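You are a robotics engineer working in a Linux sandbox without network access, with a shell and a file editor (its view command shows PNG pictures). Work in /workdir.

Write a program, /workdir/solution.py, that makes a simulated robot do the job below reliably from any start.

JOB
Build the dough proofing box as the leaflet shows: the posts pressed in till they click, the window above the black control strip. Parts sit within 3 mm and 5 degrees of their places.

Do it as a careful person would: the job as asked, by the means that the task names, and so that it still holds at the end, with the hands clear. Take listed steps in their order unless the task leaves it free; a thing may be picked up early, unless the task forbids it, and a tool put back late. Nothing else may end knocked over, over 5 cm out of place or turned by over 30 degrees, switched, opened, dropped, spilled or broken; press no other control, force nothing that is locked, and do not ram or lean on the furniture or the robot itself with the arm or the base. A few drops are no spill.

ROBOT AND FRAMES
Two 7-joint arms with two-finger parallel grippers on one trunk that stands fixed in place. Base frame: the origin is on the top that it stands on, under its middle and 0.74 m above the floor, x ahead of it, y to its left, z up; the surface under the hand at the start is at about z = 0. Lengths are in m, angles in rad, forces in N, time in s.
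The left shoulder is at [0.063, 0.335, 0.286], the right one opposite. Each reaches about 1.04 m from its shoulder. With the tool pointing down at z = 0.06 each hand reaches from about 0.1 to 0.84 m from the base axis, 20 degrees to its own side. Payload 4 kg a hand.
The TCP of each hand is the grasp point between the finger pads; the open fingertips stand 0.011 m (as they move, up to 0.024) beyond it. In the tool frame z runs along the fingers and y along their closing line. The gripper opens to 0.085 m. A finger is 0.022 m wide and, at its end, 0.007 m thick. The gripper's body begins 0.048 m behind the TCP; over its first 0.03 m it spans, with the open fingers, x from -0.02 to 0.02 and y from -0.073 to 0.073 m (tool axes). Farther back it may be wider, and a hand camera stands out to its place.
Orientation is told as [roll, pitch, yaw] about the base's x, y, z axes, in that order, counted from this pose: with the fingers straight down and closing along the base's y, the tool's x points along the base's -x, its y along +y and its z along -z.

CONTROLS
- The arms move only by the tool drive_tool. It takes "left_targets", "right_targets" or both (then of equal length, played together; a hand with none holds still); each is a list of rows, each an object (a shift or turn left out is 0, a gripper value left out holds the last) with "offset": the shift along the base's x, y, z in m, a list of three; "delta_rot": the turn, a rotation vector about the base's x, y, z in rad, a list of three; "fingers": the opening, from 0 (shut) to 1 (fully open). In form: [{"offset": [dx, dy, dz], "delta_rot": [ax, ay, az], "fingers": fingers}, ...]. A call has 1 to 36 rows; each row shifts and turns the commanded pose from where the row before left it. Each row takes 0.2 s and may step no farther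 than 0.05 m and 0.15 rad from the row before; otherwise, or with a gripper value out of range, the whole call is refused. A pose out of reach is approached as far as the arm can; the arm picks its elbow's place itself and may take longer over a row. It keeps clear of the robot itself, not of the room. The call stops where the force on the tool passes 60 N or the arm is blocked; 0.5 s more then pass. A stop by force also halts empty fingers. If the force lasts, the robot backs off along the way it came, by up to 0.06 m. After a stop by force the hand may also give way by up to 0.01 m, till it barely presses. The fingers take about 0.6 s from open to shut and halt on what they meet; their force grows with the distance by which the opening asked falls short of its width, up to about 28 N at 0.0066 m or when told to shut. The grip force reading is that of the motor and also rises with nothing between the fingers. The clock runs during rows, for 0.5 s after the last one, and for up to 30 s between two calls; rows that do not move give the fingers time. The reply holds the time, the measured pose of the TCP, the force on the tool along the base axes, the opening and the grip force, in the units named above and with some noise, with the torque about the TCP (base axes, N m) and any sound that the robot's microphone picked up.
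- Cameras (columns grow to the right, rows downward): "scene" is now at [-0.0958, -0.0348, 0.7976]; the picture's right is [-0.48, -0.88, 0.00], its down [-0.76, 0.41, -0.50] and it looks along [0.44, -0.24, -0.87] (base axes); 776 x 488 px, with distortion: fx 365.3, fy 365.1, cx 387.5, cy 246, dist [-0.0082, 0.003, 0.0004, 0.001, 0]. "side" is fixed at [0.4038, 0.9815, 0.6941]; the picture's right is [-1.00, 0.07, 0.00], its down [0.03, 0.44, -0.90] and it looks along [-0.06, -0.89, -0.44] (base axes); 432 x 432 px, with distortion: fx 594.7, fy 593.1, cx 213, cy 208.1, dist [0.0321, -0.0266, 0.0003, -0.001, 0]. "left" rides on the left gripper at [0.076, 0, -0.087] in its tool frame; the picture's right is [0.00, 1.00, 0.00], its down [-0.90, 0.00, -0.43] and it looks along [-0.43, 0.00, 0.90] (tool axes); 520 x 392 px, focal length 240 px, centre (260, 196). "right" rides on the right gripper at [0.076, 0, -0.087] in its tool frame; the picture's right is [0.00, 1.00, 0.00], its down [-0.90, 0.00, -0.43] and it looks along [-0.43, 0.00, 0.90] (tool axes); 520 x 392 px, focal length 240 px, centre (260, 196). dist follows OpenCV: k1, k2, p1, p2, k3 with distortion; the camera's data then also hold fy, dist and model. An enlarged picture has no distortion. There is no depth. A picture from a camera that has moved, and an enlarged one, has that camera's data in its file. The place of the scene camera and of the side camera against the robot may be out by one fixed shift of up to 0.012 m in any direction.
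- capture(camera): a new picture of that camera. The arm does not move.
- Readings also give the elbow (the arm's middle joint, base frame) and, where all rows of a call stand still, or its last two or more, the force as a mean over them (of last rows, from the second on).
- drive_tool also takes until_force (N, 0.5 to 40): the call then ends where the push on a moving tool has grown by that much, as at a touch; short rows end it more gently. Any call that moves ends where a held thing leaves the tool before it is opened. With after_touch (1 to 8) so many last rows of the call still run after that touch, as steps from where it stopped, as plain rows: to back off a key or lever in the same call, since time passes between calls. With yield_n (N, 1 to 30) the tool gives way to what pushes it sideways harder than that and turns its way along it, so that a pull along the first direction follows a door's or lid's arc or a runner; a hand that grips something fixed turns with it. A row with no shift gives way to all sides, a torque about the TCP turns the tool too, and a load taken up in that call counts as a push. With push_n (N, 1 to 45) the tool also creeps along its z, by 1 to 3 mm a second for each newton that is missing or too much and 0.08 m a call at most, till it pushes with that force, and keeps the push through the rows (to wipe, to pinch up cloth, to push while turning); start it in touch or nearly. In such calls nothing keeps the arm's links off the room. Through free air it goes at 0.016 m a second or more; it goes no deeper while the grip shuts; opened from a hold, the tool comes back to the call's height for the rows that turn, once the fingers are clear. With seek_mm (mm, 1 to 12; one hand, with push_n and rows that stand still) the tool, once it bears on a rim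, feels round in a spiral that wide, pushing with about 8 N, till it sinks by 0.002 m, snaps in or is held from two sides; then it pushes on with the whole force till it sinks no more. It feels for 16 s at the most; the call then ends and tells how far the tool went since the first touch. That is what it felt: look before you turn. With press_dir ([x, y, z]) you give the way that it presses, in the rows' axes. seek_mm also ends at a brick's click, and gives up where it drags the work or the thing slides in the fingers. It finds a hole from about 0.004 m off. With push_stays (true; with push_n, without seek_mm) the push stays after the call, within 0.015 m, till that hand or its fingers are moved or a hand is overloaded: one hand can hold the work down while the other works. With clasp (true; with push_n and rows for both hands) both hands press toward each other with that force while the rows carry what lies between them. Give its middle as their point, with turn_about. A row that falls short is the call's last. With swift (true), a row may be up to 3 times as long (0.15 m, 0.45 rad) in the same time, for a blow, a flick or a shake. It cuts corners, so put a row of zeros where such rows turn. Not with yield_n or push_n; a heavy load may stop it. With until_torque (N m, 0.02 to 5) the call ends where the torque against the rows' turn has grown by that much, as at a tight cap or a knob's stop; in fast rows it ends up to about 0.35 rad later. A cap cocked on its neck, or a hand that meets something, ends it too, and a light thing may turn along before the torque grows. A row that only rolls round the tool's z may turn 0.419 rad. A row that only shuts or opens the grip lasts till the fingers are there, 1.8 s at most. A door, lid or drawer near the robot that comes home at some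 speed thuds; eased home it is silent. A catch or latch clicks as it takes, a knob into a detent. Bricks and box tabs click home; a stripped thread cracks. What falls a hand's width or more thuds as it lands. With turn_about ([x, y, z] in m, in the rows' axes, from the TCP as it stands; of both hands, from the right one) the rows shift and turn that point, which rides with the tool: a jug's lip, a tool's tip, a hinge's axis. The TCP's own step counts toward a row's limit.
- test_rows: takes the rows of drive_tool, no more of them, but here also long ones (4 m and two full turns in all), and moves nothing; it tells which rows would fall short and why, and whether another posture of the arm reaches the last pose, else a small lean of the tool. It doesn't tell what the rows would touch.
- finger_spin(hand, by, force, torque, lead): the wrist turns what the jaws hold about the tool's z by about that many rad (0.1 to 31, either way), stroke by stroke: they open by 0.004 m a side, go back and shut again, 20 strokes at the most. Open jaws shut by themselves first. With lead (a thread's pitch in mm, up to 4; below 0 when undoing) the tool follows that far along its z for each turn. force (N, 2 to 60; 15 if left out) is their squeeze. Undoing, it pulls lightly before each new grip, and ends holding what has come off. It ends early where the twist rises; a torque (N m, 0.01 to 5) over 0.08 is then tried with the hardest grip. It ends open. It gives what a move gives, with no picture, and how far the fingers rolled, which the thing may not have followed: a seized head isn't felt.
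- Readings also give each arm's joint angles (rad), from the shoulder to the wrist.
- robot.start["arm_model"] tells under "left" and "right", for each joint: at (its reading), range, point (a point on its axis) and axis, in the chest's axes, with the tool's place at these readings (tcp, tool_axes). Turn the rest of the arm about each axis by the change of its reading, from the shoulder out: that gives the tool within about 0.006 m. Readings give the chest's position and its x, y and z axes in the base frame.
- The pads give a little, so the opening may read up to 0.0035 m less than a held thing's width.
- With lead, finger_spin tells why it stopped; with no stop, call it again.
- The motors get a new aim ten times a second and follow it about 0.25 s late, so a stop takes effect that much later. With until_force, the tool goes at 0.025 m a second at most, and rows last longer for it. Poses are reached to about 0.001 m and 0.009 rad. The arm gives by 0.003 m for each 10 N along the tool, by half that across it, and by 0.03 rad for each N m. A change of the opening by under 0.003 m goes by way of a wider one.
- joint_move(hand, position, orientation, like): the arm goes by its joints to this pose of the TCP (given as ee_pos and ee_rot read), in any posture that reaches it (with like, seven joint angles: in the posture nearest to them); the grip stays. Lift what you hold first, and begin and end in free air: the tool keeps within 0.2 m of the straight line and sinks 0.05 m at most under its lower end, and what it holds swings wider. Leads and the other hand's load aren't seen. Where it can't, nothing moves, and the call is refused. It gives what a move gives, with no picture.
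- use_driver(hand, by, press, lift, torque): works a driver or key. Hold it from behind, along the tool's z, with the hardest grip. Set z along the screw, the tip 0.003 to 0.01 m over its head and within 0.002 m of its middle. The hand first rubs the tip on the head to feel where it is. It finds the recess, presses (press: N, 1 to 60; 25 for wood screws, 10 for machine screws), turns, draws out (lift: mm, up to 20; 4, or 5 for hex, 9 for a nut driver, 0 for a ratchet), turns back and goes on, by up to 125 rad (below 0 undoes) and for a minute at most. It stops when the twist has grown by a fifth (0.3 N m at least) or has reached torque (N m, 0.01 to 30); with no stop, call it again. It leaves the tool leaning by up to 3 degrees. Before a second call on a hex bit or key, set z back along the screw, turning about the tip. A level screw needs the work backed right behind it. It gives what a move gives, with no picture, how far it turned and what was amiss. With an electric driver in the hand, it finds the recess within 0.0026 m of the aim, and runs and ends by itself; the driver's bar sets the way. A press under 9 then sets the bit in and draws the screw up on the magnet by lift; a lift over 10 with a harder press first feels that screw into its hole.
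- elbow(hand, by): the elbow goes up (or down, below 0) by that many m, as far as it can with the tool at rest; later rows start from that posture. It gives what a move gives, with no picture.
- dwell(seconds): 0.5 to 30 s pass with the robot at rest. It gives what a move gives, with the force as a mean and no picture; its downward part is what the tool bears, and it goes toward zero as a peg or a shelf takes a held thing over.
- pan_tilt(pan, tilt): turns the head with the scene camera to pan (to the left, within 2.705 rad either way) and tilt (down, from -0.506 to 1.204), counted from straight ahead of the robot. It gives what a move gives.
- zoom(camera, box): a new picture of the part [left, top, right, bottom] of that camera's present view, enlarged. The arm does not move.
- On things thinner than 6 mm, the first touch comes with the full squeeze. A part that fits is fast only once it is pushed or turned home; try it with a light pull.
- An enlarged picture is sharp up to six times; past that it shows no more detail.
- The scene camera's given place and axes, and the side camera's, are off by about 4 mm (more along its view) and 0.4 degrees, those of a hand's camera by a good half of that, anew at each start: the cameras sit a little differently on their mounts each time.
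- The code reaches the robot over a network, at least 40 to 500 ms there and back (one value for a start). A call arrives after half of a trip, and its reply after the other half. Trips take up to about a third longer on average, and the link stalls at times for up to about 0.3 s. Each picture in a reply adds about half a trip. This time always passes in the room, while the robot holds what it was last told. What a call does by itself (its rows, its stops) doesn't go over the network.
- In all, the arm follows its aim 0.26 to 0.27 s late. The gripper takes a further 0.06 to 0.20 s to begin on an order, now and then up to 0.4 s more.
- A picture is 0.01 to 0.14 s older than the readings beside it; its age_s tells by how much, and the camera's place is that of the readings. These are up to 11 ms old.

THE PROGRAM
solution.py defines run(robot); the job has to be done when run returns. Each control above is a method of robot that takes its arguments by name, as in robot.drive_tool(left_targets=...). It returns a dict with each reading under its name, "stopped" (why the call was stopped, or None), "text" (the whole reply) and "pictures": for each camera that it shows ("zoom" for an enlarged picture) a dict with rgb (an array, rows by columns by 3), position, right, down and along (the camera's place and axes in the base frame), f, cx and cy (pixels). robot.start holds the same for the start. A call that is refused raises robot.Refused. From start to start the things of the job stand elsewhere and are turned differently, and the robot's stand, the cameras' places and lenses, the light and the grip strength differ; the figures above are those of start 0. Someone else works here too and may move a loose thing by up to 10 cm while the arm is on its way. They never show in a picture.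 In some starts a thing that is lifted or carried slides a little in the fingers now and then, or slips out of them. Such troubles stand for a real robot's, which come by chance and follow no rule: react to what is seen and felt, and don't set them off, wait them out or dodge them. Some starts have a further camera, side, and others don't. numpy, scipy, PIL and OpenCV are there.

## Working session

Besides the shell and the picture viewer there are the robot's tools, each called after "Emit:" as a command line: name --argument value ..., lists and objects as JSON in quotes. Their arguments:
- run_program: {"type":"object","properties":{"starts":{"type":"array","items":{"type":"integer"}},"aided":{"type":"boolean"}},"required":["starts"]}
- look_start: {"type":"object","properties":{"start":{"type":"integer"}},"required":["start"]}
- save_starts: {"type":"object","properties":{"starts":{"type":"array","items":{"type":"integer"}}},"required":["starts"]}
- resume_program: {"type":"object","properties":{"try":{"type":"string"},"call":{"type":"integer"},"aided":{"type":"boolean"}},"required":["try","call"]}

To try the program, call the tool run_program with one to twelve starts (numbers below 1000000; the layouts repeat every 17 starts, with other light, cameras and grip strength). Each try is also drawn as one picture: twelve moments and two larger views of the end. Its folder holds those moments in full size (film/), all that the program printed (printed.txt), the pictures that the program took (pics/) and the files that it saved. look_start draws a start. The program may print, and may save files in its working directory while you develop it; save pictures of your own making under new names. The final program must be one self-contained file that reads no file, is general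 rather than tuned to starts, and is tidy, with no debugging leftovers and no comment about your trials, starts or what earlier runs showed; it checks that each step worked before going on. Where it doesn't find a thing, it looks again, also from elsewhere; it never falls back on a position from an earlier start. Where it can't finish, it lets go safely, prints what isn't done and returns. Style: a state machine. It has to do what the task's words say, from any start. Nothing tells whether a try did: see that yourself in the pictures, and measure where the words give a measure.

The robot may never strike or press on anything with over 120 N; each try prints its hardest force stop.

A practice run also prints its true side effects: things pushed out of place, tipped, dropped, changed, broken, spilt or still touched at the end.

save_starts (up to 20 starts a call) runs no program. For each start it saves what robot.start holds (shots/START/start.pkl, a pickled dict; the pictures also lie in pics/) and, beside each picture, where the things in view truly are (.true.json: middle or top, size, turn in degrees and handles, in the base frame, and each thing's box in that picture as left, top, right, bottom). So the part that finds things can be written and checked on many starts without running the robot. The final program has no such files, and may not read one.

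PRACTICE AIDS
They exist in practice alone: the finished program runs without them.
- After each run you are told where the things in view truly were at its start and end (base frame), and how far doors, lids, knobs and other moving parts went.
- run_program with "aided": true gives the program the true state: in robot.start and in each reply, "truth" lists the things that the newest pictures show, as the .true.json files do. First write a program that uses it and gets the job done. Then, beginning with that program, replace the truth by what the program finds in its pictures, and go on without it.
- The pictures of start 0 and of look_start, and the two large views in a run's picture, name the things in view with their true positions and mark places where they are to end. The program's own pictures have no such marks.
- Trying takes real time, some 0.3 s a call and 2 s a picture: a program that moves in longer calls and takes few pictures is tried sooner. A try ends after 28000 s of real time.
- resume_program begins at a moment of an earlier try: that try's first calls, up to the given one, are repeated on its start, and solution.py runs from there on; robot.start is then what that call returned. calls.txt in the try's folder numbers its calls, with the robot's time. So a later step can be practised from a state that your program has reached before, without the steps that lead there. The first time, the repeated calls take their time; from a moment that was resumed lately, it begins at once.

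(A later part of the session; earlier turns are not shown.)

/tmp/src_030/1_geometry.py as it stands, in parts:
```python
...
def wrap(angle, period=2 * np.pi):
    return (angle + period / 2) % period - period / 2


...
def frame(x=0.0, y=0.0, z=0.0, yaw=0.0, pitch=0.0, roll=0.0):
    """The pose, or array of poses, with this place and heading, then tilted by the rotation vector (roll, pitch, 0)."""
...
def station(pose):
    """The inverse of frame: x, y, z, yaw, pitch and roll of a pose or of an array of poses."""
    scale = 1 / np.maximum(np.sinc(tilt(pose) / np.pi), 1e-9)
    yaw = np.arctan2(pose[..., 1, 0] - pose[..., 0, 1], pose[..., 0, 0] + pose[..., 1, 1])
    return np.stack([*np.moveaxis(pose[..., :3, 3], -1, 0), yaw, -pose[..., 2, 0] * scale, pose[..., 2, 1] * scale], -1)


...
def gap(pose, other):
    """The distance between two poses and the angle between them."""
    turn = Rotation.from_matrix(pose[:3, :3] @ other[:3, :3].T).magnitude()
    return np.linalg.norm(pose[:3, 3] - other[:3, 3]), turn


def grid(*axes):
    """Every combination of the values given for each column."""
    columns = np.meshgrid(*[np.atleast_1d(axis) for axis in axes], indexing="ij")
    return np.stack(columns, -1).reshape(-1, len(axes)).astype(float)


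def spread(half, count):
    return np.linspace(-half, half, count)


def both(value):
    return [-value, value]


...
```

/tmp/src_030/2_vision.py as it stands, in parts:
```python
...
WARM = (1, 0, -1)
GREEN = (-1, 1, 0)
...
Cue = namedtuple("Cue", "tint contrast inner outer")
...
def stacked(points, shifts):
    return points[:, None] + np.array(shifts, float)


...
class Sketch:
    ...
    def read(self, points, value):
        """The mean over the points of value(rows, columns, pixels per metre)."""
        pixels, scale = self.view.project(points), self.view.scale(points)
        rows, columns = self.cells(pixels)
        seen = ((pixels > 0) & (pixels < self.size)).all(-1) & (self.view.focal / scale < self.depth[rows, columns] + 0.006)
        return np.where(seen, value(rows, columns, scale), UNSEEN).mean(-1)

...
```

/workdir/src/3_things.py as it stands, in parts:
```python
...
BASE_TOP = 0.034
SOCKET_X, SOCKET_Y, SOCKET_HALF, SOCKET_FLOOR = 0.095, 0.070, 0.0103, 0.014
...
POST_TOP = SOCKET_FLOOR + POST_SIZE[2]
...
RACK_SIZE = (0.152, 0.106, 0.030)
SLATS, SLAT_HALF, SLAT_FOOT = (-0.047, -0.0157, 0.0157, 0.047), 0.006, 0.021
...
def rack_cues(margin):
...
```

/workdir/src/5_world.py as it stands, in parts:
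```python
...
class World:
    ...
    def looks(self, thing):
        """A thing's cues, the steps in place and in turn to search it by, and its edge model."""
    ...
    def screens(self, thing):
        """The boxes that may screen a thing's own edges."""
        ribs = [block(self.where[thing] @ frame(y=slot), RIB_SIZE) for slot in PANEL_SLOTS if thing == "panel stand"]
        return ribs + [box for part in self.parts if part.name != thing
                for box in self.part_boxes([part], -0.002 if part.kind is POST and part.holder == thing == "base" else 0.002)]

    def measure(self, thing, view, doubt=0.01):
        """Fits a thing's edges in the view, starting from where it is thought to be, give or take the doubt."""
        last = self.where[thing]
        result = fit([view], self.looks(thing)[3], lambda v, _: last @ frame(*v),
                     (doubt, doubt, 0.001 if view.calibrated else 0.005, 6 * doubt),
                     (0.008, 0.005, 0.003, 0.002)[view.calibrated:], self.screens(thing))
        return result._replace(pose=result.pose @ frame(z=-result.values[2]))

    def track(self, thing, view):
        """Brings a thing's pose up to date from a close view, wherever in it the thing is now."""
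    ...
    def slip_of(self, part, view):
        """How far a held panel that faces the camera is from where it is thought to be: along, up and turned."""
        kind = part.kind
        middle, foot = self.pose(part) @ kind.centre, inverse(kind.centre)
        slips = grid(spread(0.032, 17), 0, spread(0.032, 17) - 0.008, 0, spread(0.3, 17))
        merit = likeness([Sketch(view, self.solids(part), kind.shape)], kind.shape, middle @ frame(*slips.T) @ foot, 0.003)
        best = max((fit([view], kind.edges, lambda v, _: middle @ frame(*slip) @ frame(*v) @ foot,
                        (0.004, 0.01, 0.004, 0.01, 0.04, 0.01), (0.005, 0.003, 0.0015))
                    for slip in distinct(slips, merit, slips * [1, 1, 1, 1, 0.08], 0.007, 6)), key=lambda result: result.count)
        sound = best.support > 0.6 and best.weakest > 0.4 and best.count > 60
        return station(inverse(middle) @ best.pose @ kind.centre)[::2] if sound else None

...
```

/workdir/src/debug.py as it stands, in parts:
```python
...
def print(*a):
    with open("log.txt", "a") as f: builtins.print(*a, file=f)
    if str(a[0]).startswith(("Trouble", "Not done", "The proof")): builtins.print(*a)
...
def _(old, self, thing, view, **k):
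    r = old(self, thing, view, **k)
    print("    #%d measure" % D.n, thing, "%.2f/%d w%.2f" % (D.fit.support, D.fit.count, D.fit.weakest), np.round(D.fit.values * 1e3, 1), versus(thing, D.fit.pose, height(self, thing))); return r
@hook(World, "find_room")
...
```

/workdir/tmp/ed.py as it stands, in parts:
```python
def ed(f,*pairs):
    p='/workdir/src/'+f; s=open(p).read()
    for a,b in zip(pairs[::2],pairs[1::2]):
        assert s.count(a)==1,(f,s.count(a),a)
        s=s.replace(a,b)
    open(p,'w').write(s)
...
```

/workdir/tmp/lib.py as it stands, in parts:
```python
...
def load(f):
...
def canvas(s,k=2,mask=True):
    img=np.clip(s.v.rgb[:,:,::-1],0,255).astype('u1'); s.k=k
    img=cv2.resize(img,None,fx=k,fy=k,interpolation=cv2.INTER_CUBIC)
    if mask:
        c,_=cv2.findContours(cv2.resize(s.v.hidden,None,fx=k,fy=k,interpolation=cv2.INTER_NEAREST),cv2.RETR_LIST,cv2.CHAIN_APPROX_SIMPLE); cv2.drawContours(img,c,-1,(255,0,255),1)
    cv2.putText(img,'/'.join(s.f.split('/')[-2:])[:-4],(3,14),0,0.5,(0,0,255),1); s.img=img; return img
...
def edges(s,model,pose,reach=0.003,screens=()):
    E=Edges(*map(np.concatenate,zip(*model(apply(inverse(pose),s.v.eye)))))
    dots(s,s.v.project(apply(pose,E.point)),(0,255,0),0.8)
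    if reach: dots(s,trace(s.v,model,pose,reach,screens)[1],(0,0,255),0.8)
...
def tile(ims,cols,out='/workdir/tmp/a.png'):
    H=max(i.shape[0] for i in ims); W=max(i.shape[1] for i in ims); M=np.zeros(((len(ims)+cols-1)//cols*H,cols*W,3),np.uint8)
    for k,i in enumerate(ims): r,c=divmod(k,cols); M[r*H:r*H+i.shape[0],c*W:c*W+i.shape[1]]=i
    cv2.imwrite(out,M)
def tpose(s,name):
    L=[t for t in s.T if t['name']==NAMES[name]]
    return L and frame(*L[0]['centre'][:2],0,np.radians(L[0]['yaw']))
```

```bash
cd /workdir; for r in 036 037 038; do echo == $r; cut -c1-170 runs/${r}*/log.txt | grep -v '^      #' | head -50; done
```

```text
== 036
#354 t=668 real=4 CARRY side panel 1
#354 t=668 real=4 INSPECT side panel 1
    #357 slip [ 1.7 11.1  4.4] 0.99/145 w0.99  TRUE-EST(-3.1 -0.2 9.7 y-0.1 tilt5)
    #360 slip None 0.91/111 w0.08  TRUE-EST(-2.2 0.0 9.5 y0.2 tilt4)
#360 t=684 real=43 CARRY side panel 1
    seat (-0.0950 0.0000 0.0340 y90.0 p-0.0) hand (0.3385 -0.3162 0.2990 y67.7 p-0.9)
#361 t=693 real=61 ALIGN side panel 1
    #362 measure base 0.99/206 w0.98 [-1.5 -0.3  0.3  2.9]  TRUE-EST(0.0 0.7 0.2 y0.1 tilt0)
    #363 hold 0.00   nominal  TRUE-EST(-1.9 0.2 1.7 y0.3 tilt1) fit  TRUE-EST(-1.4 0.2 6.0 y0.3 tilt1) p-0.7
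#365 t=697 real=70 SEAT side panel 1
    over seat -5.2 False
#370 t=712 real=106 RELEASE side panel 1
#371 t=713 real=108 TAMP side panel 1
    tamp True 0.1
#374 t=718 real=116 CHECK side panel 1
    #376 measure base 0.95/346 w0.84 [ 0.  -0.2  0.5  0.5]  TRUE-EST(0.0 0.9 -0.0 y0.1 tilt0)
    #376 find base 0.025 0.84 (0.2613 -0.2404 0.0000 y157.9 p0.0) TRUE-EST(-6.9 9.7 0.5 y0.1 tilt0)
    #376 measure base 0.29/92 w0.25 [  1.7   3.4   0.3 -50.3]  TRUE-EST(-8.9 5.9 0.2 y3.0 tilt0)
    placed side panel 1  TRUE-EST(0.2 -0.3 -0.3 y0.1 tilt0) fit 0.29/92 [  1.7   3.4   0.3 -50.3]
#376 t=721 real=122 CHOOSE 
The proofing box is built.
== 037
#391 t=773 real=4 CARRY side panel 1
#391 t=773 real=4 INSPECT side panel 1
    #394 slip [11.   8.8 -9.2] 0.90/132 w0.43  TRUE-EST(10.1 0.2 6.3 y-0.1 tilt9)
    #397 slip None 0.88/128 w0.26  TRUE-EST(9.9 0.0 5.9 y-0.5 tilt9)
#397 t=790 real=45 CARRY side panel 1
    seat (-0.0950 0.0000 0.0340 y-90.0 p-0.0) hand (0.3273 0.0001 0.3071 y-90.8 p20.5)
#398 t=795 real=52 ALIGN side panel 1
    #399 measure base 0.93/162 w0.89 [ 1.1  0.7 -0.1  0.8]  TRUE-EST(-1.9 -0.1 0.6 y-0.5 tilt0)
    #400 hold 0.00   nominal  TRUE-EST(9.4 0.7 2.1 y-0.1 tilt9) fit  TRUE-EST(9.8 0.7 6.0 y-0.1 tilt9) p0.3
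#405 t=802 real=66 SEAT side panel 1
    #408 hold 0.00   nominal  TRUE-EST(10.9 -0.1 2.0 y-0.3 tilt12) fit  TRUE-EST(11.4 -0.1 5.9 y-0.3 tilt12) p0.3
    over seat 99.9 False
#408 t=808 real=78 RETRY side panel 1
    nudge [-1.7  0. ] aim error [-0.2731 -0.0118]
#412 t=813 real=88 ALIGN side panel 1
    #413 measure base 0.92/157 w0.87 [-0.2 -0.  -0.2 -0.5]  TRUE-EST(-1.7 -0.0 0.7 y-0.5 tilt0)
    #414 hold 0.00   nominal  TRUE-EST(10.8 0.2 1.9 y-0.3 tilt12) fit  TRUE-EST(11.2 0.2 5.8 y-0.3 tilt12) p0.3
#419 t=821 real=103 SEAT side panel 1
    #422 hold 0.00   nominal  TRUE-EST(12.1 0.4 4.2 y-0.4 tilt15) fit  TRUE-EST(12.5 0.4 8.1 y-0.4 tilt15) p0.3
    over seat 96.7 False
#422 t=826 real=115 RETRY side panel 1
Trouble: the side panel 1 may have slid in the fingers
#426 t=832 real=125 RECOVER side panel 1
    #429 measure base 0.89/264 w0.82 [-1.9 -0.6  0.5  0.8]  TRUE-EST(0.2 0.6 0.0 y-0.5 tilt0)
    #429 find base 0.025 0.83 (0.2423 0.0010 0.0000 y179.5 p0.0) TRUE-EST(9.3 1.1 0.5 y-0.5 tilt0)
    #429 measure base 0.32/102 w0.08 [ 0.4  1.   0.6 12.4]  TRUE-EST(8.9 -0.1 -0.1 y-1.2 tilt0)
#429 t=844 real=148 CARRY side panel 1
#429 t=844 real=148 INSPECT side panel 1
    #433 slip [ 16.5   9.8 -14.5] 0.91/132 w0.43  TRUE-EST(12.9 -0.0 7.1 y-0.2 tilt15)
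    #436 slip [ 10.3   8.8 -14.5] 0.86/125 w0.52  TRUE-EST(13.0 -0.1 6.5 y-0.5 tilt15)
#436 t=866 real=199 CARRY side panel 1
    seat (0.0950 0.0000 0.0340 y-90.0 p-0.0) hand (0.1376 0.0038 0.3051 y-90.5 p5.7)
#437 t=872 real=210 ALIGN side panel 1
    #438 measure base 0.96/367 w0.92 [ 1.8  0.3 -0.3 -0.2]  TRUE-EST(-1.6 0.3 0.8 y-0.5 tilt0)
    #439 hold 0.00   nominal  TRUE-EST(1.7 -0.3 7.2 y-0.5 tilt0) fit  TRUE-EST(1.7 -0.3 7.2 y-0.5 tilt0) p0.0
#444 t=880 real=226 SEAT side panel 1
    over seat -4.4 False
#449 t=895 real=262 RELEASE side panel 1
#450 t=897 real=265 TAMP side panel 1
    tamp True 0.4
#453 t=903 real=275 CHECK side panel 1
    #455 measure base 0.95/410 w0.90 [ 0.1 -0.1  0.4 -0.6]  TRUE-EST(-1.7 0.4 0.1 y-0.5 tilt0)
    #455 find base 0.025 0.95 (0.2304 -0.0067 0.0000 y179.5 p0.0) TRUE-EST(-2.5 -6.7 0.5 y-0.5 tilt0)
    #455 measure base 0.47/186 w0.11 [-0.8  0.3  0.3  0.1]  TRUE-EST(-1.7 -7.0 0.2 y-0.5 tilt0)
    placed side panel 1  TRUE-EST(0.8 -0.7 -0.3 y-0.5 tilt0) fit 0.47/186 [-0.8  0.3  0.3  0.1]
#455 t=906 real=280 CHOOSE 
The proofing box is built.
== 038
#468 t=1030 real=4 CARRY window
#468 t=1030 real=4 INSPECT window
    #471 slip None 0.92/135 w0.33  TRUE-EST(-5.2 -0.7 2.2 y0.6 tilt8)
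    #474 slip None 0.92/140 w0.08  TRUE-EST(-5.0 0.2 1.4 y0.4 tilt8)
#474 t=1048 real=44 CARRY window
    seat (0.0000 -0.0700 0.0340 y0.0 p-0.0) hand (0.2743 -0.4619 0.2946 y-38.7 p20.3)
#475 t=1055 real=56 ALIGN window
    #476 measure base 0.41/14 w0.25 [ 0.2  0.6 -0.1  1. ]  TRUE-EST(-6.2 -0.5 0.6 y-2.4 tilt0)
    #477 hold 0.00   nominal  TRUE-EST(-5.0 0.1 0.7 y-0.3 tilt9) fit  TRUE-EST(-5.3 0.1 1.3 y-0.3 tilt9) p0.2
#482 t=1064 real=75 SEAT window
    #485 hold 0.00   nominal  TRUE-EST(-10.9 0.3 4.5 y0.5 tilt20) fit  TRUE-EST(-11.2 0.3 5.1 y0.5 tilt20) p0.2
    over seat 82.6 False
#485 t=1070 real=93 RETRY window
    nudge [0. 0.] aim error [1.9512 0.9158]
#489 t=1077 real=108 ALIGN window
    #490 measure base 0.33/8 w0.33 [ 0.5  0.3  0.7 -0.3]  TRUE-EST(-6.5 -0.2 -0.2 y-2.4 tilt0)
    #491 hold 0.00   nominal  TRUE-EST(-11.3 -0.3 4.8 y0.5 tilt20) fit  TRUE-EST(-11.5 -0.3 5.4 y0.5 tilt20) p0.2
#496 t=1086 real=127 SEAT window
    #500 hold 0.00   nominal  TRUE-EST(-15.6 0.4 10.5 y0.4 tilt32) fit  TRUE-EST(-15.9 0.4 11.1 y0.4 tilt32) p0.2
    over seat 66.5 False
#500 t=1095 real=147 RETRY window
Trouble: the window may have slid in the fingers
#504 t=1102 real=164 RECOVER window
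    #506 measure base 0.38/87 w0.39 [  0.2   0.6   0.3 -19.9]  TRUE-EST(-6.1 -0.6 0.2 y-1.2 tilt0)
    #506 find base 0.025 0.58 (0.2264 -0.5202 0.0000 y138.5 p0.0) TRUE-EST(-7.7 -5.8 0.5 y0.5 tilt0)
    #506 measure base 0.31/70 w0.12 [ 0.3 -1.3 -0.  -6.1]  TRUE-EST(-8.0 -4.6 0.5 y0.8 tilt0)
    #506 find base 0.15 0.73 (0.1474 -0.6212 0.0000 y140.2 p0.0) TRUE-EST(-3.9 -133.7 0.5 y-1.2 tilt0)
    #506 measure base 0.39/83 w0.35 [ -1.4   5.2   0.4 -29.2]  TRUE-EST(1.5 -139.0 0.1 y0.5 tilt0)
    #507 find base None 0.76 (0.3894 -0.4244 0.0000 y-136.7 p0.0) TRUE-EST(177.9 -34.8 0.5 y5.7 tilt0)
#507 t=1106 real=179 CARRY window
#507 t=1106 real=180 INSPECT window
    #510 slip None 0.21/29 w0.08  TRUE-EST(-16.1 0.3 10.6 y-0.1 tilt31)
    #513 slip None 0.23/31 w0.08  TRUE-EST(-16.2 0.4 10.5 y-0.3 tilt31)
#513 t=1129 real=228 CARRY window
    seat (0.0000 -0.0700 0.0340 y0.0 p-0.0) hand (0.3426 -0.3736 0.2956 y43.5 p20.1)
#514 t=1135 real=238 ALIGN window
    #515 measure base 0.10/6 w0.06 [-0.  -0.1  0.  -0.6]  TRUE-EST(177.9 -34.5 0.5 y5.8 tilt0)
    #516 hold 0.00   nominal  TRUE-EST(-15.6 0.2 10.7 y-0.5 tilt31) fit  TRUE-EST(-15.9 0.2 11.3 y-0.5 tilt31) p0.2
#521 t=1144 real=256 SEAT window
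    over seat -5.9 False
#526 t=1160 real=282 RELEASE window
#527 t=1161 real=283 TAMP window
    tamp False -2.1
#530 t=1169 real=294 CHECK window
    #532 measure base 0.20/28 w0.05 [-0.3 -0.3 -0.2 11.1]  TRUE-EST(177.8 -36.5 0.7 y5.1 tilt0)
    #532 find base 0.025 0.69 (0.4044 -0.4314 0.0000 y-153.9 p0.0) TRUE-EST(190.6 6.5 0.5 y22.9 tilt0)
    #532 measure base 0.30/30 w0.14 [-0.2 -5.3 -0.3 43.7]  TRUE-EST(191.1 3.4 0.8 y20.4 tilt0)
    #532 find base 0.15 0.77 (0.2494 -0.5004 0.0000 y-59.1 p0.0) TRUE-EST(10.8 -22.0 0.5 y18.1 tilt0)
    #532 measure base 0.26/33 w0.27 [ 0.5 -0.6  0.1 24.1]  TRUE-EST(9.9 -21.7 0.4 y16.8 tilt0)
    placed window  TRUE-EST(-11.2 -5.2 -34.2 y4.7 tilt0) fit 0.26/33 [ 0.5 -0.6  0.1 24.1]
```

```bash
cd /workdir; cat tmp/lib.py tmp/v.py; grep -n "def panel_edges" -A22 src/3_things.py; grep -n "def corner_cues" -B2 -A22 src/3_things.py; grep -n "def base_edges" -A22 src/3_things.py;  grep -n "def base_cues" -A14 src/3_things.py; python3 tmp/v.py 0.6 3 036:357 036:360 037:397 038:471 038:474 038:506
```

```text
import sys,pickle,time,glob,copy,os
exec(''.join(open(f).read() for f in sorted(glob.glob('/workdir/src/[1-9]_*.py'))))
np.set_printoptions(precision=3,suppress=True,linewidth=200)
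NAMES = {"base": "proofer base", "pan": "water pan", "rack": "slatted rack", "lid": "proofer lid", "post stand": "post stand", "panel stand": "panel stand",
         "post": "corner post", "back panel": "long back panel", "side panel": "short side panel", "window": "clear window panel"}
def fmt(p):
    s = station(p); return "(%.4f %.4f %.4f y%.1f p%.1f)" % (*s[:3], np.degrees(s[3]), np.degrees(s[4]))
def versus(T,name, pose, h):
    L = [t for t in T if t["name"] == NAMES[name.rstrip(" 1234")]]
    if not L: return ""
    c = apply(pose, (0, 0, h / 2)); t = min(L, key=lambda t: np.linalg.norm(c - t["centre"]))
    e = (np.array(t["centre"]) - c) @ pose[:3, :3] * 1e3
    return " T-E(%.1f %.1f %.1f y%.1f tilt%d)" % (*e, wrap(t["yaw"] - np.degrees(station(pose)[3]), 90), t["tilt"])
class S: pass
def load(f):
    if not os.path.exists(f): f=sorted(glob.glob('/workdir/runs/'+f.replace(':','*/v')+'*.pkl'))[0]
    d=pickle.load(open(f,'rb')); s=S(); s.d=d; s.f=f
    d['shot']['rgb']=cv2.imdecode(d['shot']['rgb'],1)
    rb=S(); rb.start={**d['readings'],'arm_model':d['model'],'pictures':{}}
    s.b=b=Builder(rb); w=s.w=b.world; w.where=d['where']; w.leaflets=d['leaflets']
    for p,(h,o) in zip(w.parts,d['parts']): p.holder,p.offset=h,o
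    b.eyes.mounts[d['camera']]=d['mount']; s.v=b.eyes.view(d['camera'],d['shot'],d.get('close',False)); s.T=d['truth']
    s.part=([p for p in w.parts if p.name==d['part']] or [None])[0]
    if s.part: b.todo=w.parts[w.parts.index(s.part):]
    return s
def canvas(s,k=2,mask=True):
    img=np.clip(s.v.rgb[:,:,::-1],0,255).astype('u1'); s.k=k
    img=cv2.resize(img,None,fx=k,fy=k,interpolation=cv2.INTER_CUBIC)
    if mask:
        c,_=cv2.findContours(cv2.resize(s.v.hidden,None,fx=k,fy=k,interpolation=cv2.INTER_NEAREST),cv2.RETR_LIST,cv2.CHAIN_APPROX_SIMPLE); cv2.drawContours(img,c,-1,(255,0,255),1)
    cv2.putText(img,'/'.join(s.f.split('/')[-2:])[:-4],(3,14),0,0.5,(0,0,255),1); s.img=img; return img
def dots(s,pix,col,r=1):
    for p in pix:
        if np.isfinite(p).all() and np.abs(p).max()<9999: cv2.circle(s.img,tuple(np.round((p*s.k-0.5)*16).astype(int)),int(r*16),col,-1,cv2.LINE_AA,4)
def edges(s,model,pose,reach=0.003,screens=()):
    E=Edges(*map(np.concatenate,zip(*model(apply(inverse(pose),s.v.eye)))))
    dots(s,s.v.project(apply(pose,E.point)),(0,255,0),0.8)
    if reach: dots(s,trace(s.v,model,pose,reach,screens)[1],(0,0,255),0.8)
def wire(s,b,col=(255,128,0)):
    P=s.v.project(apply(b.pose,grid(both(1),both(1),both(1))*b.half))*s.k
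    for i in range(8):
        for k in(1,2,4):
            if not i&k: cv2.line(s.img,tuple(np.clip(P[i],-9999,9999).astype(int)),tuple(np.clip(P[i|k],-9999,9999).astype(int)),col,1)
def tile(ims,cols,out='/workdir/tmp/a.png'):
    H=max(i.shape[0] for i in ims); W=max(i.shape[1] for i in ims); M=np.zeros(((len(ims)+cols-1)//cols*H,cols*W,3),np.uint8)
    for k,i in enumerate(ims): r,c=divmod(k,cols); M[r*H:r*H+i.shape[0],c*W:c*W+i.shape[1]]=i
    cv2.imwrite(out,M)
def tpose(s,name):
    L=[t for t in s.T if t['name']==NAMES[name]]
    return L and frame(*L[0]['centre'][:2],0,np.radians(L[0]['yaw']))
"""v.py scale cols run:call ... : views with the models drawn"""
exec(open('/workdir/tmp/lib.py').read())
ims=[]
for f in sys.argv[3:]:
    s=load(f); canvas(s,float(sys.argv[1]),False); p=s.part
    if p and (p.holder in s.w.where or p.holder in s.b.arms): edges(s,p.kind.edges,s.w.pose(p),0)
    ims.append(s.img)
tile(ims,int(sys.argv[2]))
187:def panel_edges(length):
188-    """A panel's outline and the two ends of its top."""
189-    high = np.array([length / 2, PANEL_THICKNESS / 2, PANEL_HEIGHT])
190-    ends = [edge(high * [side, -0.3, 1], high * [side, 0.3, 1], (side, 0, 0), spacing=0.0001) for side in both(1)]
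191-    return lambda eye: ends + silhouette(high * [-1, -1, 0], high, eye, (0, 0, 0), trim=0.005, spacing=0.003)
192-
193-
194-def loose_post_edges(eye):
195-    """A post seen from any side: its outline, and its grooves, which end above its foot."""
196-    half, top = POST_SIZE[0] / 2, POST_SIZE[2]
197-    edges = silhouette((-half, -half, 0), (half, half, top), eye, (0, 0, 0), spacing=0.002)
198-    for side in SIDES[SIDES @ unit(eye - [0, 0, top / 2]) > 0.4]:
199-        across, foot = 0.003 * np.cross(side, (0, 0, 1)), half * side + [0, 0, POST_FOOT]
200-        edges.append(edge(foot - across, foot + across, (0, 0, 1), spacing=0.001))
201-        edges += [edge(foot + rim, foot + rim + [0, 0, top - POST_FOOT], unit(rim), spacing=0.004) for rim in both(across)]
202-    return edges
203-
204-
205-def rectangle(half):
206-    """The sides of the rectangle between the two half sizes that aren't zero."""
207-    wires = np.unique(wire_frame(Box(np.eye(4), np.array(half))), axis=0)
208-    return wires[lengths(wires) > 0]
209-
63-
64-
65:def corner_cues(margin):
66-    """The four posts on the base, and the rack between them."""
67-    posts = grid(both(SOCKET_X), both(SOCKET_Y), np.linspace(0.06, POST_TOP, 5))
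68-    slats = grid(spread(0.05, 5), SLATS[1:3], BASE_TOP + RACK_SIZE[2])
69-    return [Cue(GREEN, 0.15, posts, stacked(posts, grid(spread(0.025, 3), spread(0.025, 3), 0))),
70-            Cue(GREEN, 0.15, posts, np.tile(slats, (2, 1)))]
71-
72-
73-def strip_cues(margin):
74-    strip = grid(spread(0.06, 9), (STRIP_Y - BASE_SIZE[1] / 2) / 2, BASE_TOP)
75-    return [Cue(LIGHT, 1.0, strip * [1, -1, 1], strip)]
76-
77-
78-def lid_cues(margin):
79-    around = grid(both(0.035), both(0.035), LID_TOP)
80-    knob = grid(both(0.005), both(0.005), LID_SIZE[2] - 0.004)
81-    return [Cue(COOL, 0.35, *outline(LID_SIZE[0] / 2, LID_SIZE[1] / 2, LID_TOP, margin)),
82-            Cue(GREEN, 0.25, knob, around)]
83-
84-
85-def pan_cues(margin):
86-    inner, outer = outline(PAN_SIZE[0] / 2, PAN_SIZE[1] / 2, (0.004, PAN_SIZE[2]), margin)
87-    return [Cue(COOL, 0.35, inner[side], outer[side]) for side in (slice(0, 14, 2), slice(1, 14, 2), slice(14, 24))]
135:def base_edges(eye):
136-    """The base's upper outline, the black strip's inner edge and the near rims of the sockets."""
137-    high = np.array([BASE_SIZE[0] / 2, BASE_SIZE[1] / 2, BASE_TOP])
138-    edges = silhouette(high * [-1, -1, 0], high, eye, BLUE, 0.006, 0.003, keep=lambda out: out[2] > 0 and out[1] >= 0)
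139-    edges.append(edge((-0.07, STRIP_Y, BASE_TOP), (0.07, STRIP_Y, BASE_TOP), (0, -1, 0), LIGHT))
140-    for socket in grid(both(SOCKET_X), both(SOCKET_Y), BASE_TOP):
141-        for side in SIDES:
142-            if (eye - socket) @ side > SOCKET_HALF:
143-                middle, along = socket + SOCKET_HALF * side, 0.008 * np.cross(side, (0, 0, 1))
144-                edges.append(edge(middle - along, middle + along, -side, LIGHT, spacing=0.003))
145-    return edges
146-
147-
148-def rack_edges(eye):
149-    half, top = RACK_SIZE[0] / 2, RACK_SIZE[2]
150-    return [line for y in SLATS
151-            for line in silhouette((-half, y - SLAT_HALF, SLAT_FOOT), (half, y + SLAT_HALF, top), eye,
152-                                   (0.7, 0.5, -1.2), spacing=0.0027, keep=lambda out: out[2] > 0 or out[1] == 0)]
153-
154-
155-def post_edges(eye, buried=0.0):
156-    """A post's sides, the corner blocks and the core at its top, and its foot unless that is buried."""
157-    half, top, tint = POST_SIZE[0] / 2, POST_SIZE[2], (-1, 0, 0)
58:def base_cues(margin):
59-    sockets = grid(both(SOCKET_X), both(SOCKET_Y), BASE_TOP)
60-    beside = np.concatenate([sockets * [1, 0.6, 1], sockets * [0.65, 1, 1]])
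61-    return [Cue(COOL, 0.35, *outline(BASE_SIZE[0] / 2, BASE_SIZE[1] / 2, (0, BASE_TOP), margin)),
62-            Cue(LIGHT, 0.35, beside, np.tile(sockets, (2, 1)))]
63-
64-
65-def corner_cues(margin):
66-    """The four posts on the base, and the rack between them."""
67-    posts = grid(both(SOCKET_X), both(SOCKET_Y), np.linspace(0.06, POST_TOP, 5))
68-    slats = grid(spread(0.05, 5), SLATS[1:3], BASE_TOP + RACK_SIZE[2])
69-    return [Cue(GREEN, 0.15, posts, stacked(posts, grid(spread(0.025, 3), spread(0.025, 3), 0))),
70-            Cue(GREEN, 0.15, posts, np.tile(slats, (2, 1)))]
71-
72-
```

View /workdir/tmp/a.png

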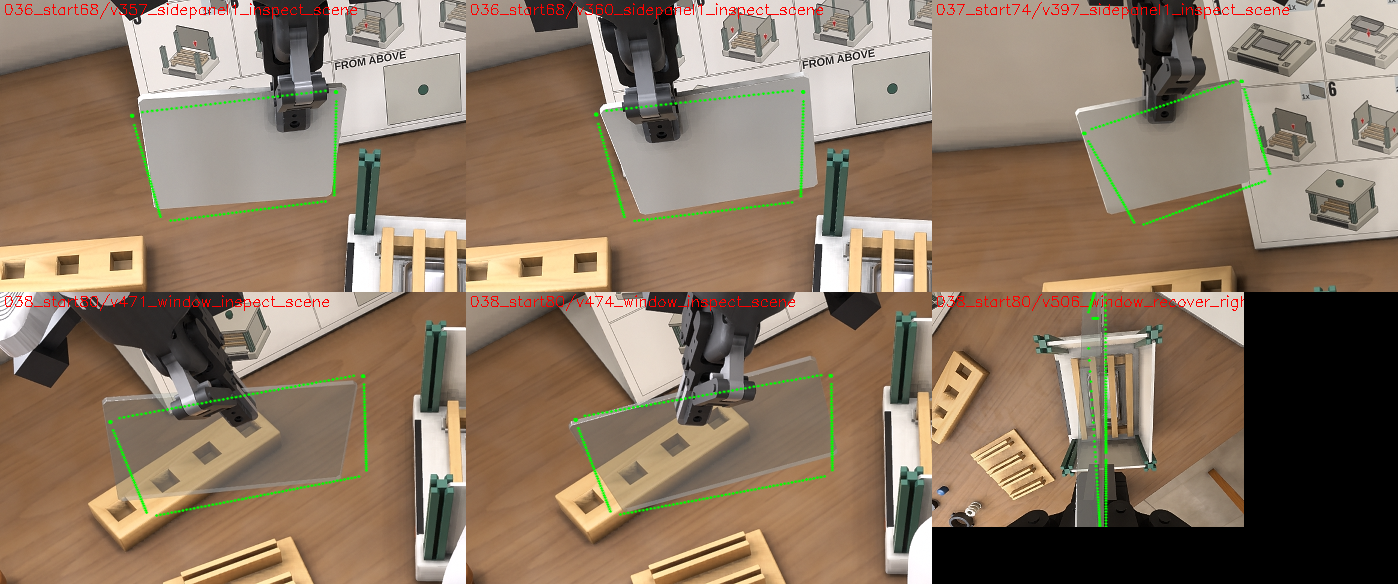

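```bash
cd /workdir; python3 - <<'E'
exec(open('tmp/ed.py').read())
ed('5_world.py','sound = best.support > 0.6 and best.weakest > 0.4 and best.count > 60','sound = best.support > 0.72 and best.count > 80')
E
grep -l "SEARCH" runs/0[12]*/log.txt | while read f; do echo $f $(grep SEARCH $f | awk '{print $5,$6,$7}' | tr '\n' ';'); done | tail -20; grep -c "base isn't" runs/0*/log.txt | grep -v ':0'
cat > tmp/tb.py <<'E'
"""base re-finding with posts standing"""
exec(open('/workdir/tmp/lib.py').read())
if len(sys.argv)>1: exec(open(sys.argv[1]).read())
rng=np.random.default_rng(0)
F=[f for f in sorted(glob.glob('/workdir/runs/029*/v*_check_*.pkl')+glob.glob('/workdir/runs/03[02]*/v*_recover_*.pkl')+glob.glob('/workdir/runs/038*/v*_recover_r*.pkl')) if 'panel' in f or 'window' in f]
import collections; R=collections.defaultdict(list); t0=time.time()
for f in F:
    s=load(f); T=tpose(s,'base')
    if not len(T) or 'scene' in f: continue
    last=s.w.where['base']; true=T if abs(wrap(station(T)[3]-station(last)[3]))<1.5 else T@frame(yaw=np.pi)
    row=''
    for d,a in ((0.007,0.04),(0.02,0.1),(0.05,0.2)):
        th=rng.uniform(0,6.3); s.w.where['base']=true@frame(d*np.cos(th),d*np.sin(th),0,a*rng.choice([-1,1]))
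        ok=s.w.track('base',s.v); e=gap(s.w.where['base'],true); r='F' if not ok else 'T' if e[0]<0.003 and e[1]<0.025 else 'WRONG'
        R[f.split('_')[-2],d].append(r); row+=' '+r
    if row!=' T T T': print(f[14:],row)
for k,v in R.items(): print(k,collections.Counter(v))
print(time.time()-t0)
E
python3 tmp/tb.py | tail -60
```

```text
runs/010_start5/log.txt pan ;pan ;
runs/011_start7/log.txt window ;window ;window ;window ;
runs/011_start9/log.txt pan ;
runs/012_start43/log.txt window ;
runs/012_start44/log.txt window ;window ;
runs/012_start46/log.txt window ;window ;window ;window ;
runs/013_start50/log.txt rack ;
runs/012_start38/log.txt:1
runs/013_start44/log.txt:1
runs/013_start56/log.txt:8
runs/028_start56/log.txt:14
runs/032_start83/log.txt:1
runs/038_start80/log.txt:1
029_start57/v270_sidepanel1_check_left.pkl  T F F
029_start57/v304_sidepanel2_check_right.pkl  F F F
029_start57/v335_window_check_right.pkl  F T F
029_start58/v235_backpanel_check_left.pkl  F F T
029_start58/v267_sidepanel1_check_left.pkl  T F F
029_start58/v300_sidepanel2_check_right.pkl  T F F
029_start58/v331_window_check_right.pkl  F F F
029_start59/v286_backpanel_check_right.pkl  T T F
029_start59/v317_sidepanel1_check_right.pkl  F T F
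029_start59/v346_sidepanel2_check_right.pkl  F T T
029_start59/v378_window_check_right.pkl  F F F
029_start60/v221_backpanel_check_right.pkl  T T F
029_start60/v252_sidepanel1_check_right.pkl  T F F
029_start60/v283_sidepanel2_check_right.pkl  T F T
029_start60/v313_window_check_right.pkl  T F F
029_start61/v233_backpanel_check_right.pkl  T F F
029_start61/v264_sidepanel1_check_right.pkl  F F F
029_start61/v297_sidepanel2_check_right.pkl  T T F
029_start61/v328_window_check_right.pkl  T T F
030_start63/v372_sidepanel1_recover_right.pkl  F T T
032_start68/v1360_window_recover_left.pkl  F F F
032_start68/v1499_window_recover_left.pkl  F F F
032_start68/v1503_window_recover_left.pkl  WRONG F F
032_start68/v1598_window_recover_left.pkl  F F F
032_start68/v1602_window_recover_left.pkl  WRONG F F
032_start68/v1699_window_recover_left.pkl  WRONG F F
032_start68/v1795_window_recover_left.pkl  F F F
032_start68/v1898_window_recover_left.pkl  F F F
032_start68/v1997_window_recover_left.pkl  F F F
032_start68/v2098_window_recover_left.pkl  T F F
032_start68/v2199_window_recover_left.pkl  WRONG F F
032_start68/v448_sidepanel1_recover_left.pkl  F F F
032_start68/v452_sidepanel1_recover_left.pkl  F F F
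032_start68/v650_sidepanel1_recover_left.pkl  F F F
032_start68/v750_sidepanel1_recover_left.pkl  F F F
032_start68/v846_sidepanel1_recover_left.pkl  F F F
032_start68/v950_sidepanel1_recover_left.pkl  F F F
032_start69/v497_sidepanel1_recover_left.pkl  T T F
032_start72/v485_window_recover_right.pkl  T T F
032_start74/v481_sidepanel1_recover_right.pkl  F F F
032_start74/v553_sidepanel1_recover_left.pkl  F T F
032_start74/v783_window_recover_right.pkl  F T F
032_start74/v787_window_recover_right.pkl  F F F
032_start80/v560_window_recover_right.pkl  F F F
032_start80/v564_window_recover_right.pkl  F F F
032_start83/v1062_sidepanel2_recover_right.pkl  F F F
032_start83/v1335_sidepanel2_recover_right.pkl  T F F
032_start83/v1510_sidepanel2_recover_right.pkl  T F F
032_start83/v1696_sidepanel2_recover_right.pkl  T F T
032_start83/v1792_sidepanel2_recover_right.pkl  F F T
032_start83/v887_sidepanel2_recover_right.pkl  F F F
038_start80/v506_window_recover_right.pkl  F F F
038_start80/v579_window_recover_right.pkl  F F F
('check', 0.007) Counter({'T': 19, 'F': 13})
('check', 0.02) Counter({'F': 22, 'T': 10})
('check', 0.05) Counter({'F': 26, 'T': 6})
('recover', 0.007) Counter({'F': 24, 'T': 8, 'WRONG': 4})
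('recover', 0.02) Counter({'F': 29, 'T': 7})
('recover', 0.05) Counter({'F': 31, 'T': 5})
89.79170393943787
```

```bash
cd /workdir; sed -n 155,186p src/3_things.py; cat > /tmp/t2.py <<'E'
exec(open('/workdir/tmp/lib.py').read())
ims=[]
for f in sys.argv[1:]:
    s=load(f); canvas(s,1.0,True); T=tpose(s,'base'); last=s.w.where['base']; true=T if abs(wrap(station(T)[3]-station(last)[3]))<1.5 else T@frame(yaw=np.pi)
    r=s.w.measure('base',s.v); print(f,'%.2f/%d w%.2f'%(r.support,r.count,r.weakest),gap(r.pose,true), s.d['mount'].any())
    edges(s,s.w.looks('base')[3],r.pose,0.003,s.w.screens('base')); ims.append(s.img)
tile(ims,3)
E
python3 /tmp/t2.py 029_start57:304 029_start58:331 032_start68:448 032_start80:560 032_start74:481 032_start68:1360
```

```text
def post_edges(eye, buried=0.0):
    """A post's sides, the corner blocks and the core at its top, and its foot unless that is buried."""
    half, top, tint = POST_SIZE[0] / 2, POST_SIZE[2], (-1, 0, 0)
    edges = silhouette((-half, -half, buried), (half, half, top), eye, tint, spacing=0.004, keep=lambda out: out[2] == 0)
    for side in SIDES:
        along, up = np.cross(side, (0, 0, 1)), np.array([0, 0, top])
        spans = [(half * side + up, *span) for span in ((-0.009, -0.0055), (0.0055, 0.009)) if eye @ side < half]
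        spans += [(POST_CORE * side + up, -0.003, 0.003)] * bool(eye @ side < -0.02)
        spans += [(0.0094 * side, -0.008, 0.008)] * bool(eye @ side > 0.02 and not buried)
        edges += [edge(middle + first * along, middle + last * along, side, tint, spacing=0.001) for middle, first, last in spans]
    return edges


def pan_edges(eye):
    """The pan's rounded rim: its outer edge, or its inner one where the eye sees the wall from outside."""
    straight = np.array([*(np.array(PAN_SIZE[:2]) / 2 - PAN_ROUNDING), 0])
    edges = []
    for angle in np.radians(np.arange(0, 360, 30)):
        side, along = np.round(frame(yaw=angle)[:3, :2].T, 6)
        middle = straight * np.sign(side) + PAN_ROUNDING * side + [0, 0, PAN_SIZE[2] - 0.0003]
        inner = (eye - middle) @ side > 0
        middle -= (0.0016 if inner else 0.0008) * side
        reach = along * (0.002 if along[:2].all() else np.abs(along) @ straight)
        edges.append(edge(middle - reach, middle + reach, side, (0, -inner.astype(int), 0), spacing=0.003))
    return edges


def lid_edges(eye):
    high = np.array([LID_SIZE[0] / 2, LID_SIZE[1] / 2, LID_TOP])
    return silhouette((-high[0], -high[1], LID_PLUG), high, eye, BLUE, 0.004)


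029_start57:304 0.94/223 w0.89 (np.float64(0.0009500830072128294), 0.0020949943048627364) True
029_start58:331 0.86/142 w0.68 (np.float64(0.00020689092247733716), 0.0004901899141574659) True
032_start68:448 0.91/280 w0.85 (np.float64(0.0016780650171995164), 0.0022503765573895717) True
032_start80:560 0.29/69 w0.19 (np.float64(0.005382652278825838), 0.046876033149871876) True
032_start74:481 0.89/243 w0.81 (np.float64(0.0007009380239100917), 0.008221357279728858) True
032_start68:1360 0.90/203 w0.72 (np.float64(0.001263178552016351), 0.008610821904956927) True
```

View /workdir/tmp/a.png

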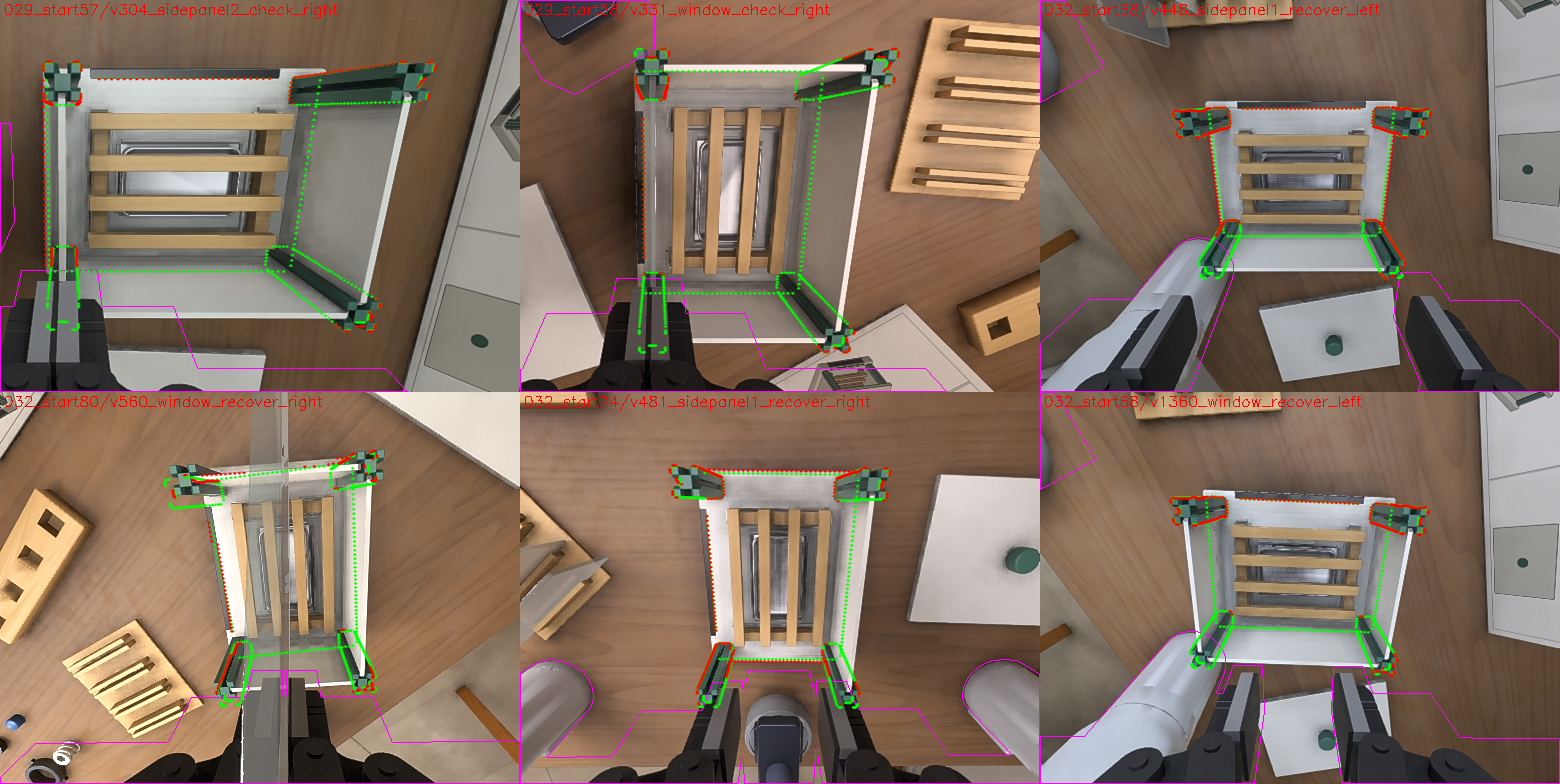

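```bash
cd /workdir; grep -n "def rack_cues" -A10 src/3_things.py; sed -n 1,56p src/3_things.py; cat > /tmp/c1.py <<'E'
def corner_cues(margin):
    """The tops of the four posts on the base, and the rack between them."""
    tops = grid(both(SOCKET_X), both(SOCKET_Y), POST_TOP)
    blocks = (tops[:, None] + grid(both(1), both(1), 0) * max(0.0085 - margin, 0.002)).reshape(-1, 3)
    return [Cue(GREEN, 0.15, blocks, stacked(blocks, grid(both(0.025), both(0.025), 0))),
            *[cue._replace(inner=cue.inner + [0, 0, BASE_TOP], outer=cue.outer + [0, 0, BASE_TOP]) for cue in rack_cues(margin)]]
E
python3 tmp/tb.py /tmp/c1.py | tail -40
```

```text
90:def rack_cues(margin):
91-    along, top = spread(0.05, 5), RACK_SIZE[2]
92-    slats = grid(along, SLATS, top)
93-    ends = grid(both(1), SLATS, 1)
94-    half = RACK_SIZE[0] / 2
95-    return [Cue(LIGHT, 0.35, slats, slats + [0, 0.0157, 0]), Cue(LIGHT, 0.35, slats, slats - [0, 0.0157, 0]),
96-            Cue(LIGHT, 0.35, ends * [half - margin, 1, top], stacked(ends * [half + margin, 1, top], grid(0, 0, (0, -top)))),
97-            Cue(YELLOW, 0.06, slats, slats * [1, 0, 0] + np.sign(slats) * [0, 0.09, 0])]
98-
99-
100-def post_stand_cues(slots):

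# ---------------------------------------------------------------- the things, and how they look

BASE_SIZE = (0.2242, 0.1742, 0.039)
BASE_TOP = 0.034
SOCKET_X, SOCKET_Y, SOCKET_HALF, SOCKET_FLOOR = 0.095, 0.070, 0.0103, 0.014
STRIP_HALF, STRIP_Y = 0.0745, -0.0795
POST_SIZE, POST_CORE, POST_FOOT = (0.0197, 0.0197, 0.135), 0.0043, 0.02
POST_TOP = SOCKET_FLOOR + POST_SIZE[2]
PANEL_HEIGHT, PANEL_THICKNESS, LONG_PANEL, SHORT_PANEL = 0.1145, 0.004, 0.179, 0.129
PAN_SIZE, PAN_ROUNDING = (0.095, 0.056, 0.016), 0.009
RACK_SIZE = (0.152, 0.106, 0.030)
SLATS, SLAT_HALF, SLAT_FOOT = (-0.047, -0.0157, 0.0157, 0.047), 0.006, 0.021
LID_SIZE = (0.223, 0.173, 0.038)
LID_PLUG, LID_TOP = 0.008, 0.0108
POST_STAND_SIZE = (0.21, 0.0593, 0.026)
PANEL_STAND_SIZE = (0.14, 0.164, 0.03)
SLOT_FLOOR, RIB_SIZE, RIBS_SIZE = 0.008, (0.104, 0.018, 0.03), (0.104, 0.144, 0.03)
POST_SLOTS = (-0.0825, -0.0275, 0.0275, 0.0825)
PANEL_SLOTS = (-0.063, -0.021, 0.021, 0.063)
LEAFLET_WIDTH, LEAFLET_LENGTH, LEAFLET_SLOPE = 0.42, 0.3, 1.085
TABLE_DEPTH, TABLE_TOP = 0.8, Box(frame(z=-0.5), np.array([3, 3, 0.5]))
SIDES = np.array([(1, 0, 0), (-1, 0, 0), (0, 1, 0), (0, -1, 0)])


def table_cues(margin):
    """The table's right, back and front edges, counted from its back right corner."""
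    right = grid(np.linspace(-0.76, -0.04, 20), 0, 0)
    back = grid(0, np.linspace(0.04, 1.3, 25), 0)
    front = back - [TABLE_DEPTH, 0, 0]
    return [Cue(WARM, 0.2, points + np.multiply(inward, margin), points - np.multiply(inward, margin))
            for points, inward in ((right, (0, 1, 0)), (back, (-1, 0, 0)), (front, (1, 0, 0)))]


def leaflet_board(pose):
    """The frame of a leaflet's sloping board: x across it, y up it."""
    return pose @ rigid((0, 0, 0), (LEAFLET_SLOPE, 0, 0))


def leaflet_cues(margin):
    board = leaflet_board(np.eye(4))

    def foot(offset):
        return apply(board, grid(spread(0.19, 12), -offset, 0))

    def sides(offset, low, high):
        return apply(board, grid(both(LEAFLET_WIDTH / 2 + offset), np.linspace(low, high, 6), 0))

    def head(offset):
        return apply(board, grid(spread(0.19, 8), LEAFLET_LENGTH + offset, 0))

    return [Cue(COOL, 0.35, foot(-margin), foot(margin)),
            Cue(BLUE, 0.4, sides(-margin, 0.015, 0.13), sides(margin, 0.015, 0.13)),
            Cue(BLUE, 0.15, np.concatenate([sides(-margin, 0.15, 0.28), head(-margin)]),
                np.concatenate([sides(margin, 0.15, 0.28), head(margin)]))]

029_start60/v221_backpanel_check_right.pkl  F F F
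029_start60/v252_sidepanel1_check_right.pkl  T T F
029_start60/v283_sidepanel2_check_right.pkl  T F F
029_start60/v313_window_check_right.pkl  T F F
029_start61/v233_backpanel_check_right.pkl  F F F
029_start61/v264_sidepanel1_check_right.pkl  T T F
029_start61/v328_window_check_right.pkl  F T F
030_start63/v372_sidepanel1_recover_right.pkl  F F F
032_start68/v1079_sidepanel1_recover_left.pkl  F F F
032_start68/v1360_window_recover_left.pkl  T F WRONG
032_start68/v1499_window_recover_left.pkl  F F T
032_start68/v1503_window_recover_left.pkl  WRONG F F
032_start68/v1598_window_recover_left.pkl  F F F
032_start68/v1602_window_recover_left.pkl  WRONG F T
032_start68/v1699_window_recover_left.pkl  WRONG WRONG WRONG
032_start68/v1795_window_recover_left.pkl  F F WRONG
032_start68/v1898_window_recover_left.pkl  WRONG F WRONG
032_start68/v1997_window_recover_left.pkl  F T F
032_start68/v2098_window_recover_left.pkl  T WRONG WRONG
032_start68/v2199_window_recover_left.pkl  WRONG F F
032_start68/v950_sidepanel1_recover_left.pkl  T F F
032_start72/v485_window_recover_right.pkl  F F F
032_start74/v481_sidepanel1_recover_right.pkl  F F F
032_start80/v560_window_recover_right.pkl  F F F
032_start80/v564_window_recover_right.pkl  F F F
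032_start83/v1062_sidepanel2_recover_right.pkl  F F F
032_start83/v1335_sidepanel2_recover_right.pkl  F F F
032_start83/v1510_sidepanel2_recover_right.pkl  F F F
032_start83/v1696_sidepanel2_recover_right.pkl  F F F
032_start83/v1792_sidepanel2_recover_right.pkl  F F F
032_start83/v487_sidepanel2_recover_right.pkl  T F F
038_start80/v506_window_recover_right.pkl  F F F
038_start80/v579_window_recover_right.pkl  F F F
('check', 0.007) Counter({'T': 20, 'F': 12})
('check', 0.02) Counter({'T': 17, 'F': 15})
('check', 0.05) Counter({'F': 20, 'T': 12})
('recover', 0.007) Counter({'F': 17, 'T': 14, 'WRONG': 5})
('recover', 0.02) Counter({'F': 23, 'T': 11, 'WRONG': 2})
('recover', 0.05) Counter({'F': 19, 'T': 12, 'WRONG': 5})
72.83188652992249
```

```bash
cd /workdir; cat > /tmp/c1.py <<'E'
def corner_cues(margin):
    """The tops of the four posts on the base, and the slats of the rack between them."""
    tops = grid(both(SOCKET_X), both(SOCKET_Y), POST_TOP)
    blocks = (tops[:, None] + grid(both(1), both(1), 0) * max(0.0085 - margin, 0.002)).reshape(-1, 3)
    slats, ends = grid(spread(0.05, 5), SLATS, BASE_TOP + RACK_SIZE[2]), grid(both(1), SLATS, BASE_TOP + RACK_SIZE[2])
    return [Cue(GREEN, 0.15, blocks, stacked(blocks, grid(both(0.025), both(0.025), 0))),
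            Cue(WARM, 0.3, stacked(slats, grid(0, both(max(SLAT_HALF - margin, 0)), 0)), stacked(slats, grid(0, both(0.0157), 0))),
            Cue(WARM, 0.3, ends * [RACK_SIZE[0] / 2 - margin, 1, 1], ends * [RACK_SIZE[0] / 2 + margin, 1, 1])]
E
sed -i "s/else 'WRONG'$/else 'WRONG'; row+=' %.0f,%.1f'%(e[0]*1e3,e[1]*57) if r=='WRONG' else ''/" tmp/tb.py; python3 tmp/tb.py /tmp/c1.py | tail -40
```

```text
029_start46/v314_sidepanel2_check_right.pkl  T T F
032_start80/v560_window_recover_right.pkl  F F F
032_start80/v564_window_recover_right.pkl  F F F
038_start80/v506_window_recover_right.pkl  F F F
038_start80/v579_window_recover_right.pkl  F F F
('check', 0.007) Counter({'T': 32})
('check', 0.02) Counter({'T': 32})
('check', 0.05) Counter({'T': 31, 'F': 1})
('recover', 0.007) Counter({'T': 32, 'F': 4})
('recover', 0.02) Counter({'T': 32, 'F': 4})
('recover', 0.05) Counter({'T': 32, 'F': 4})
49.223408937454224
```

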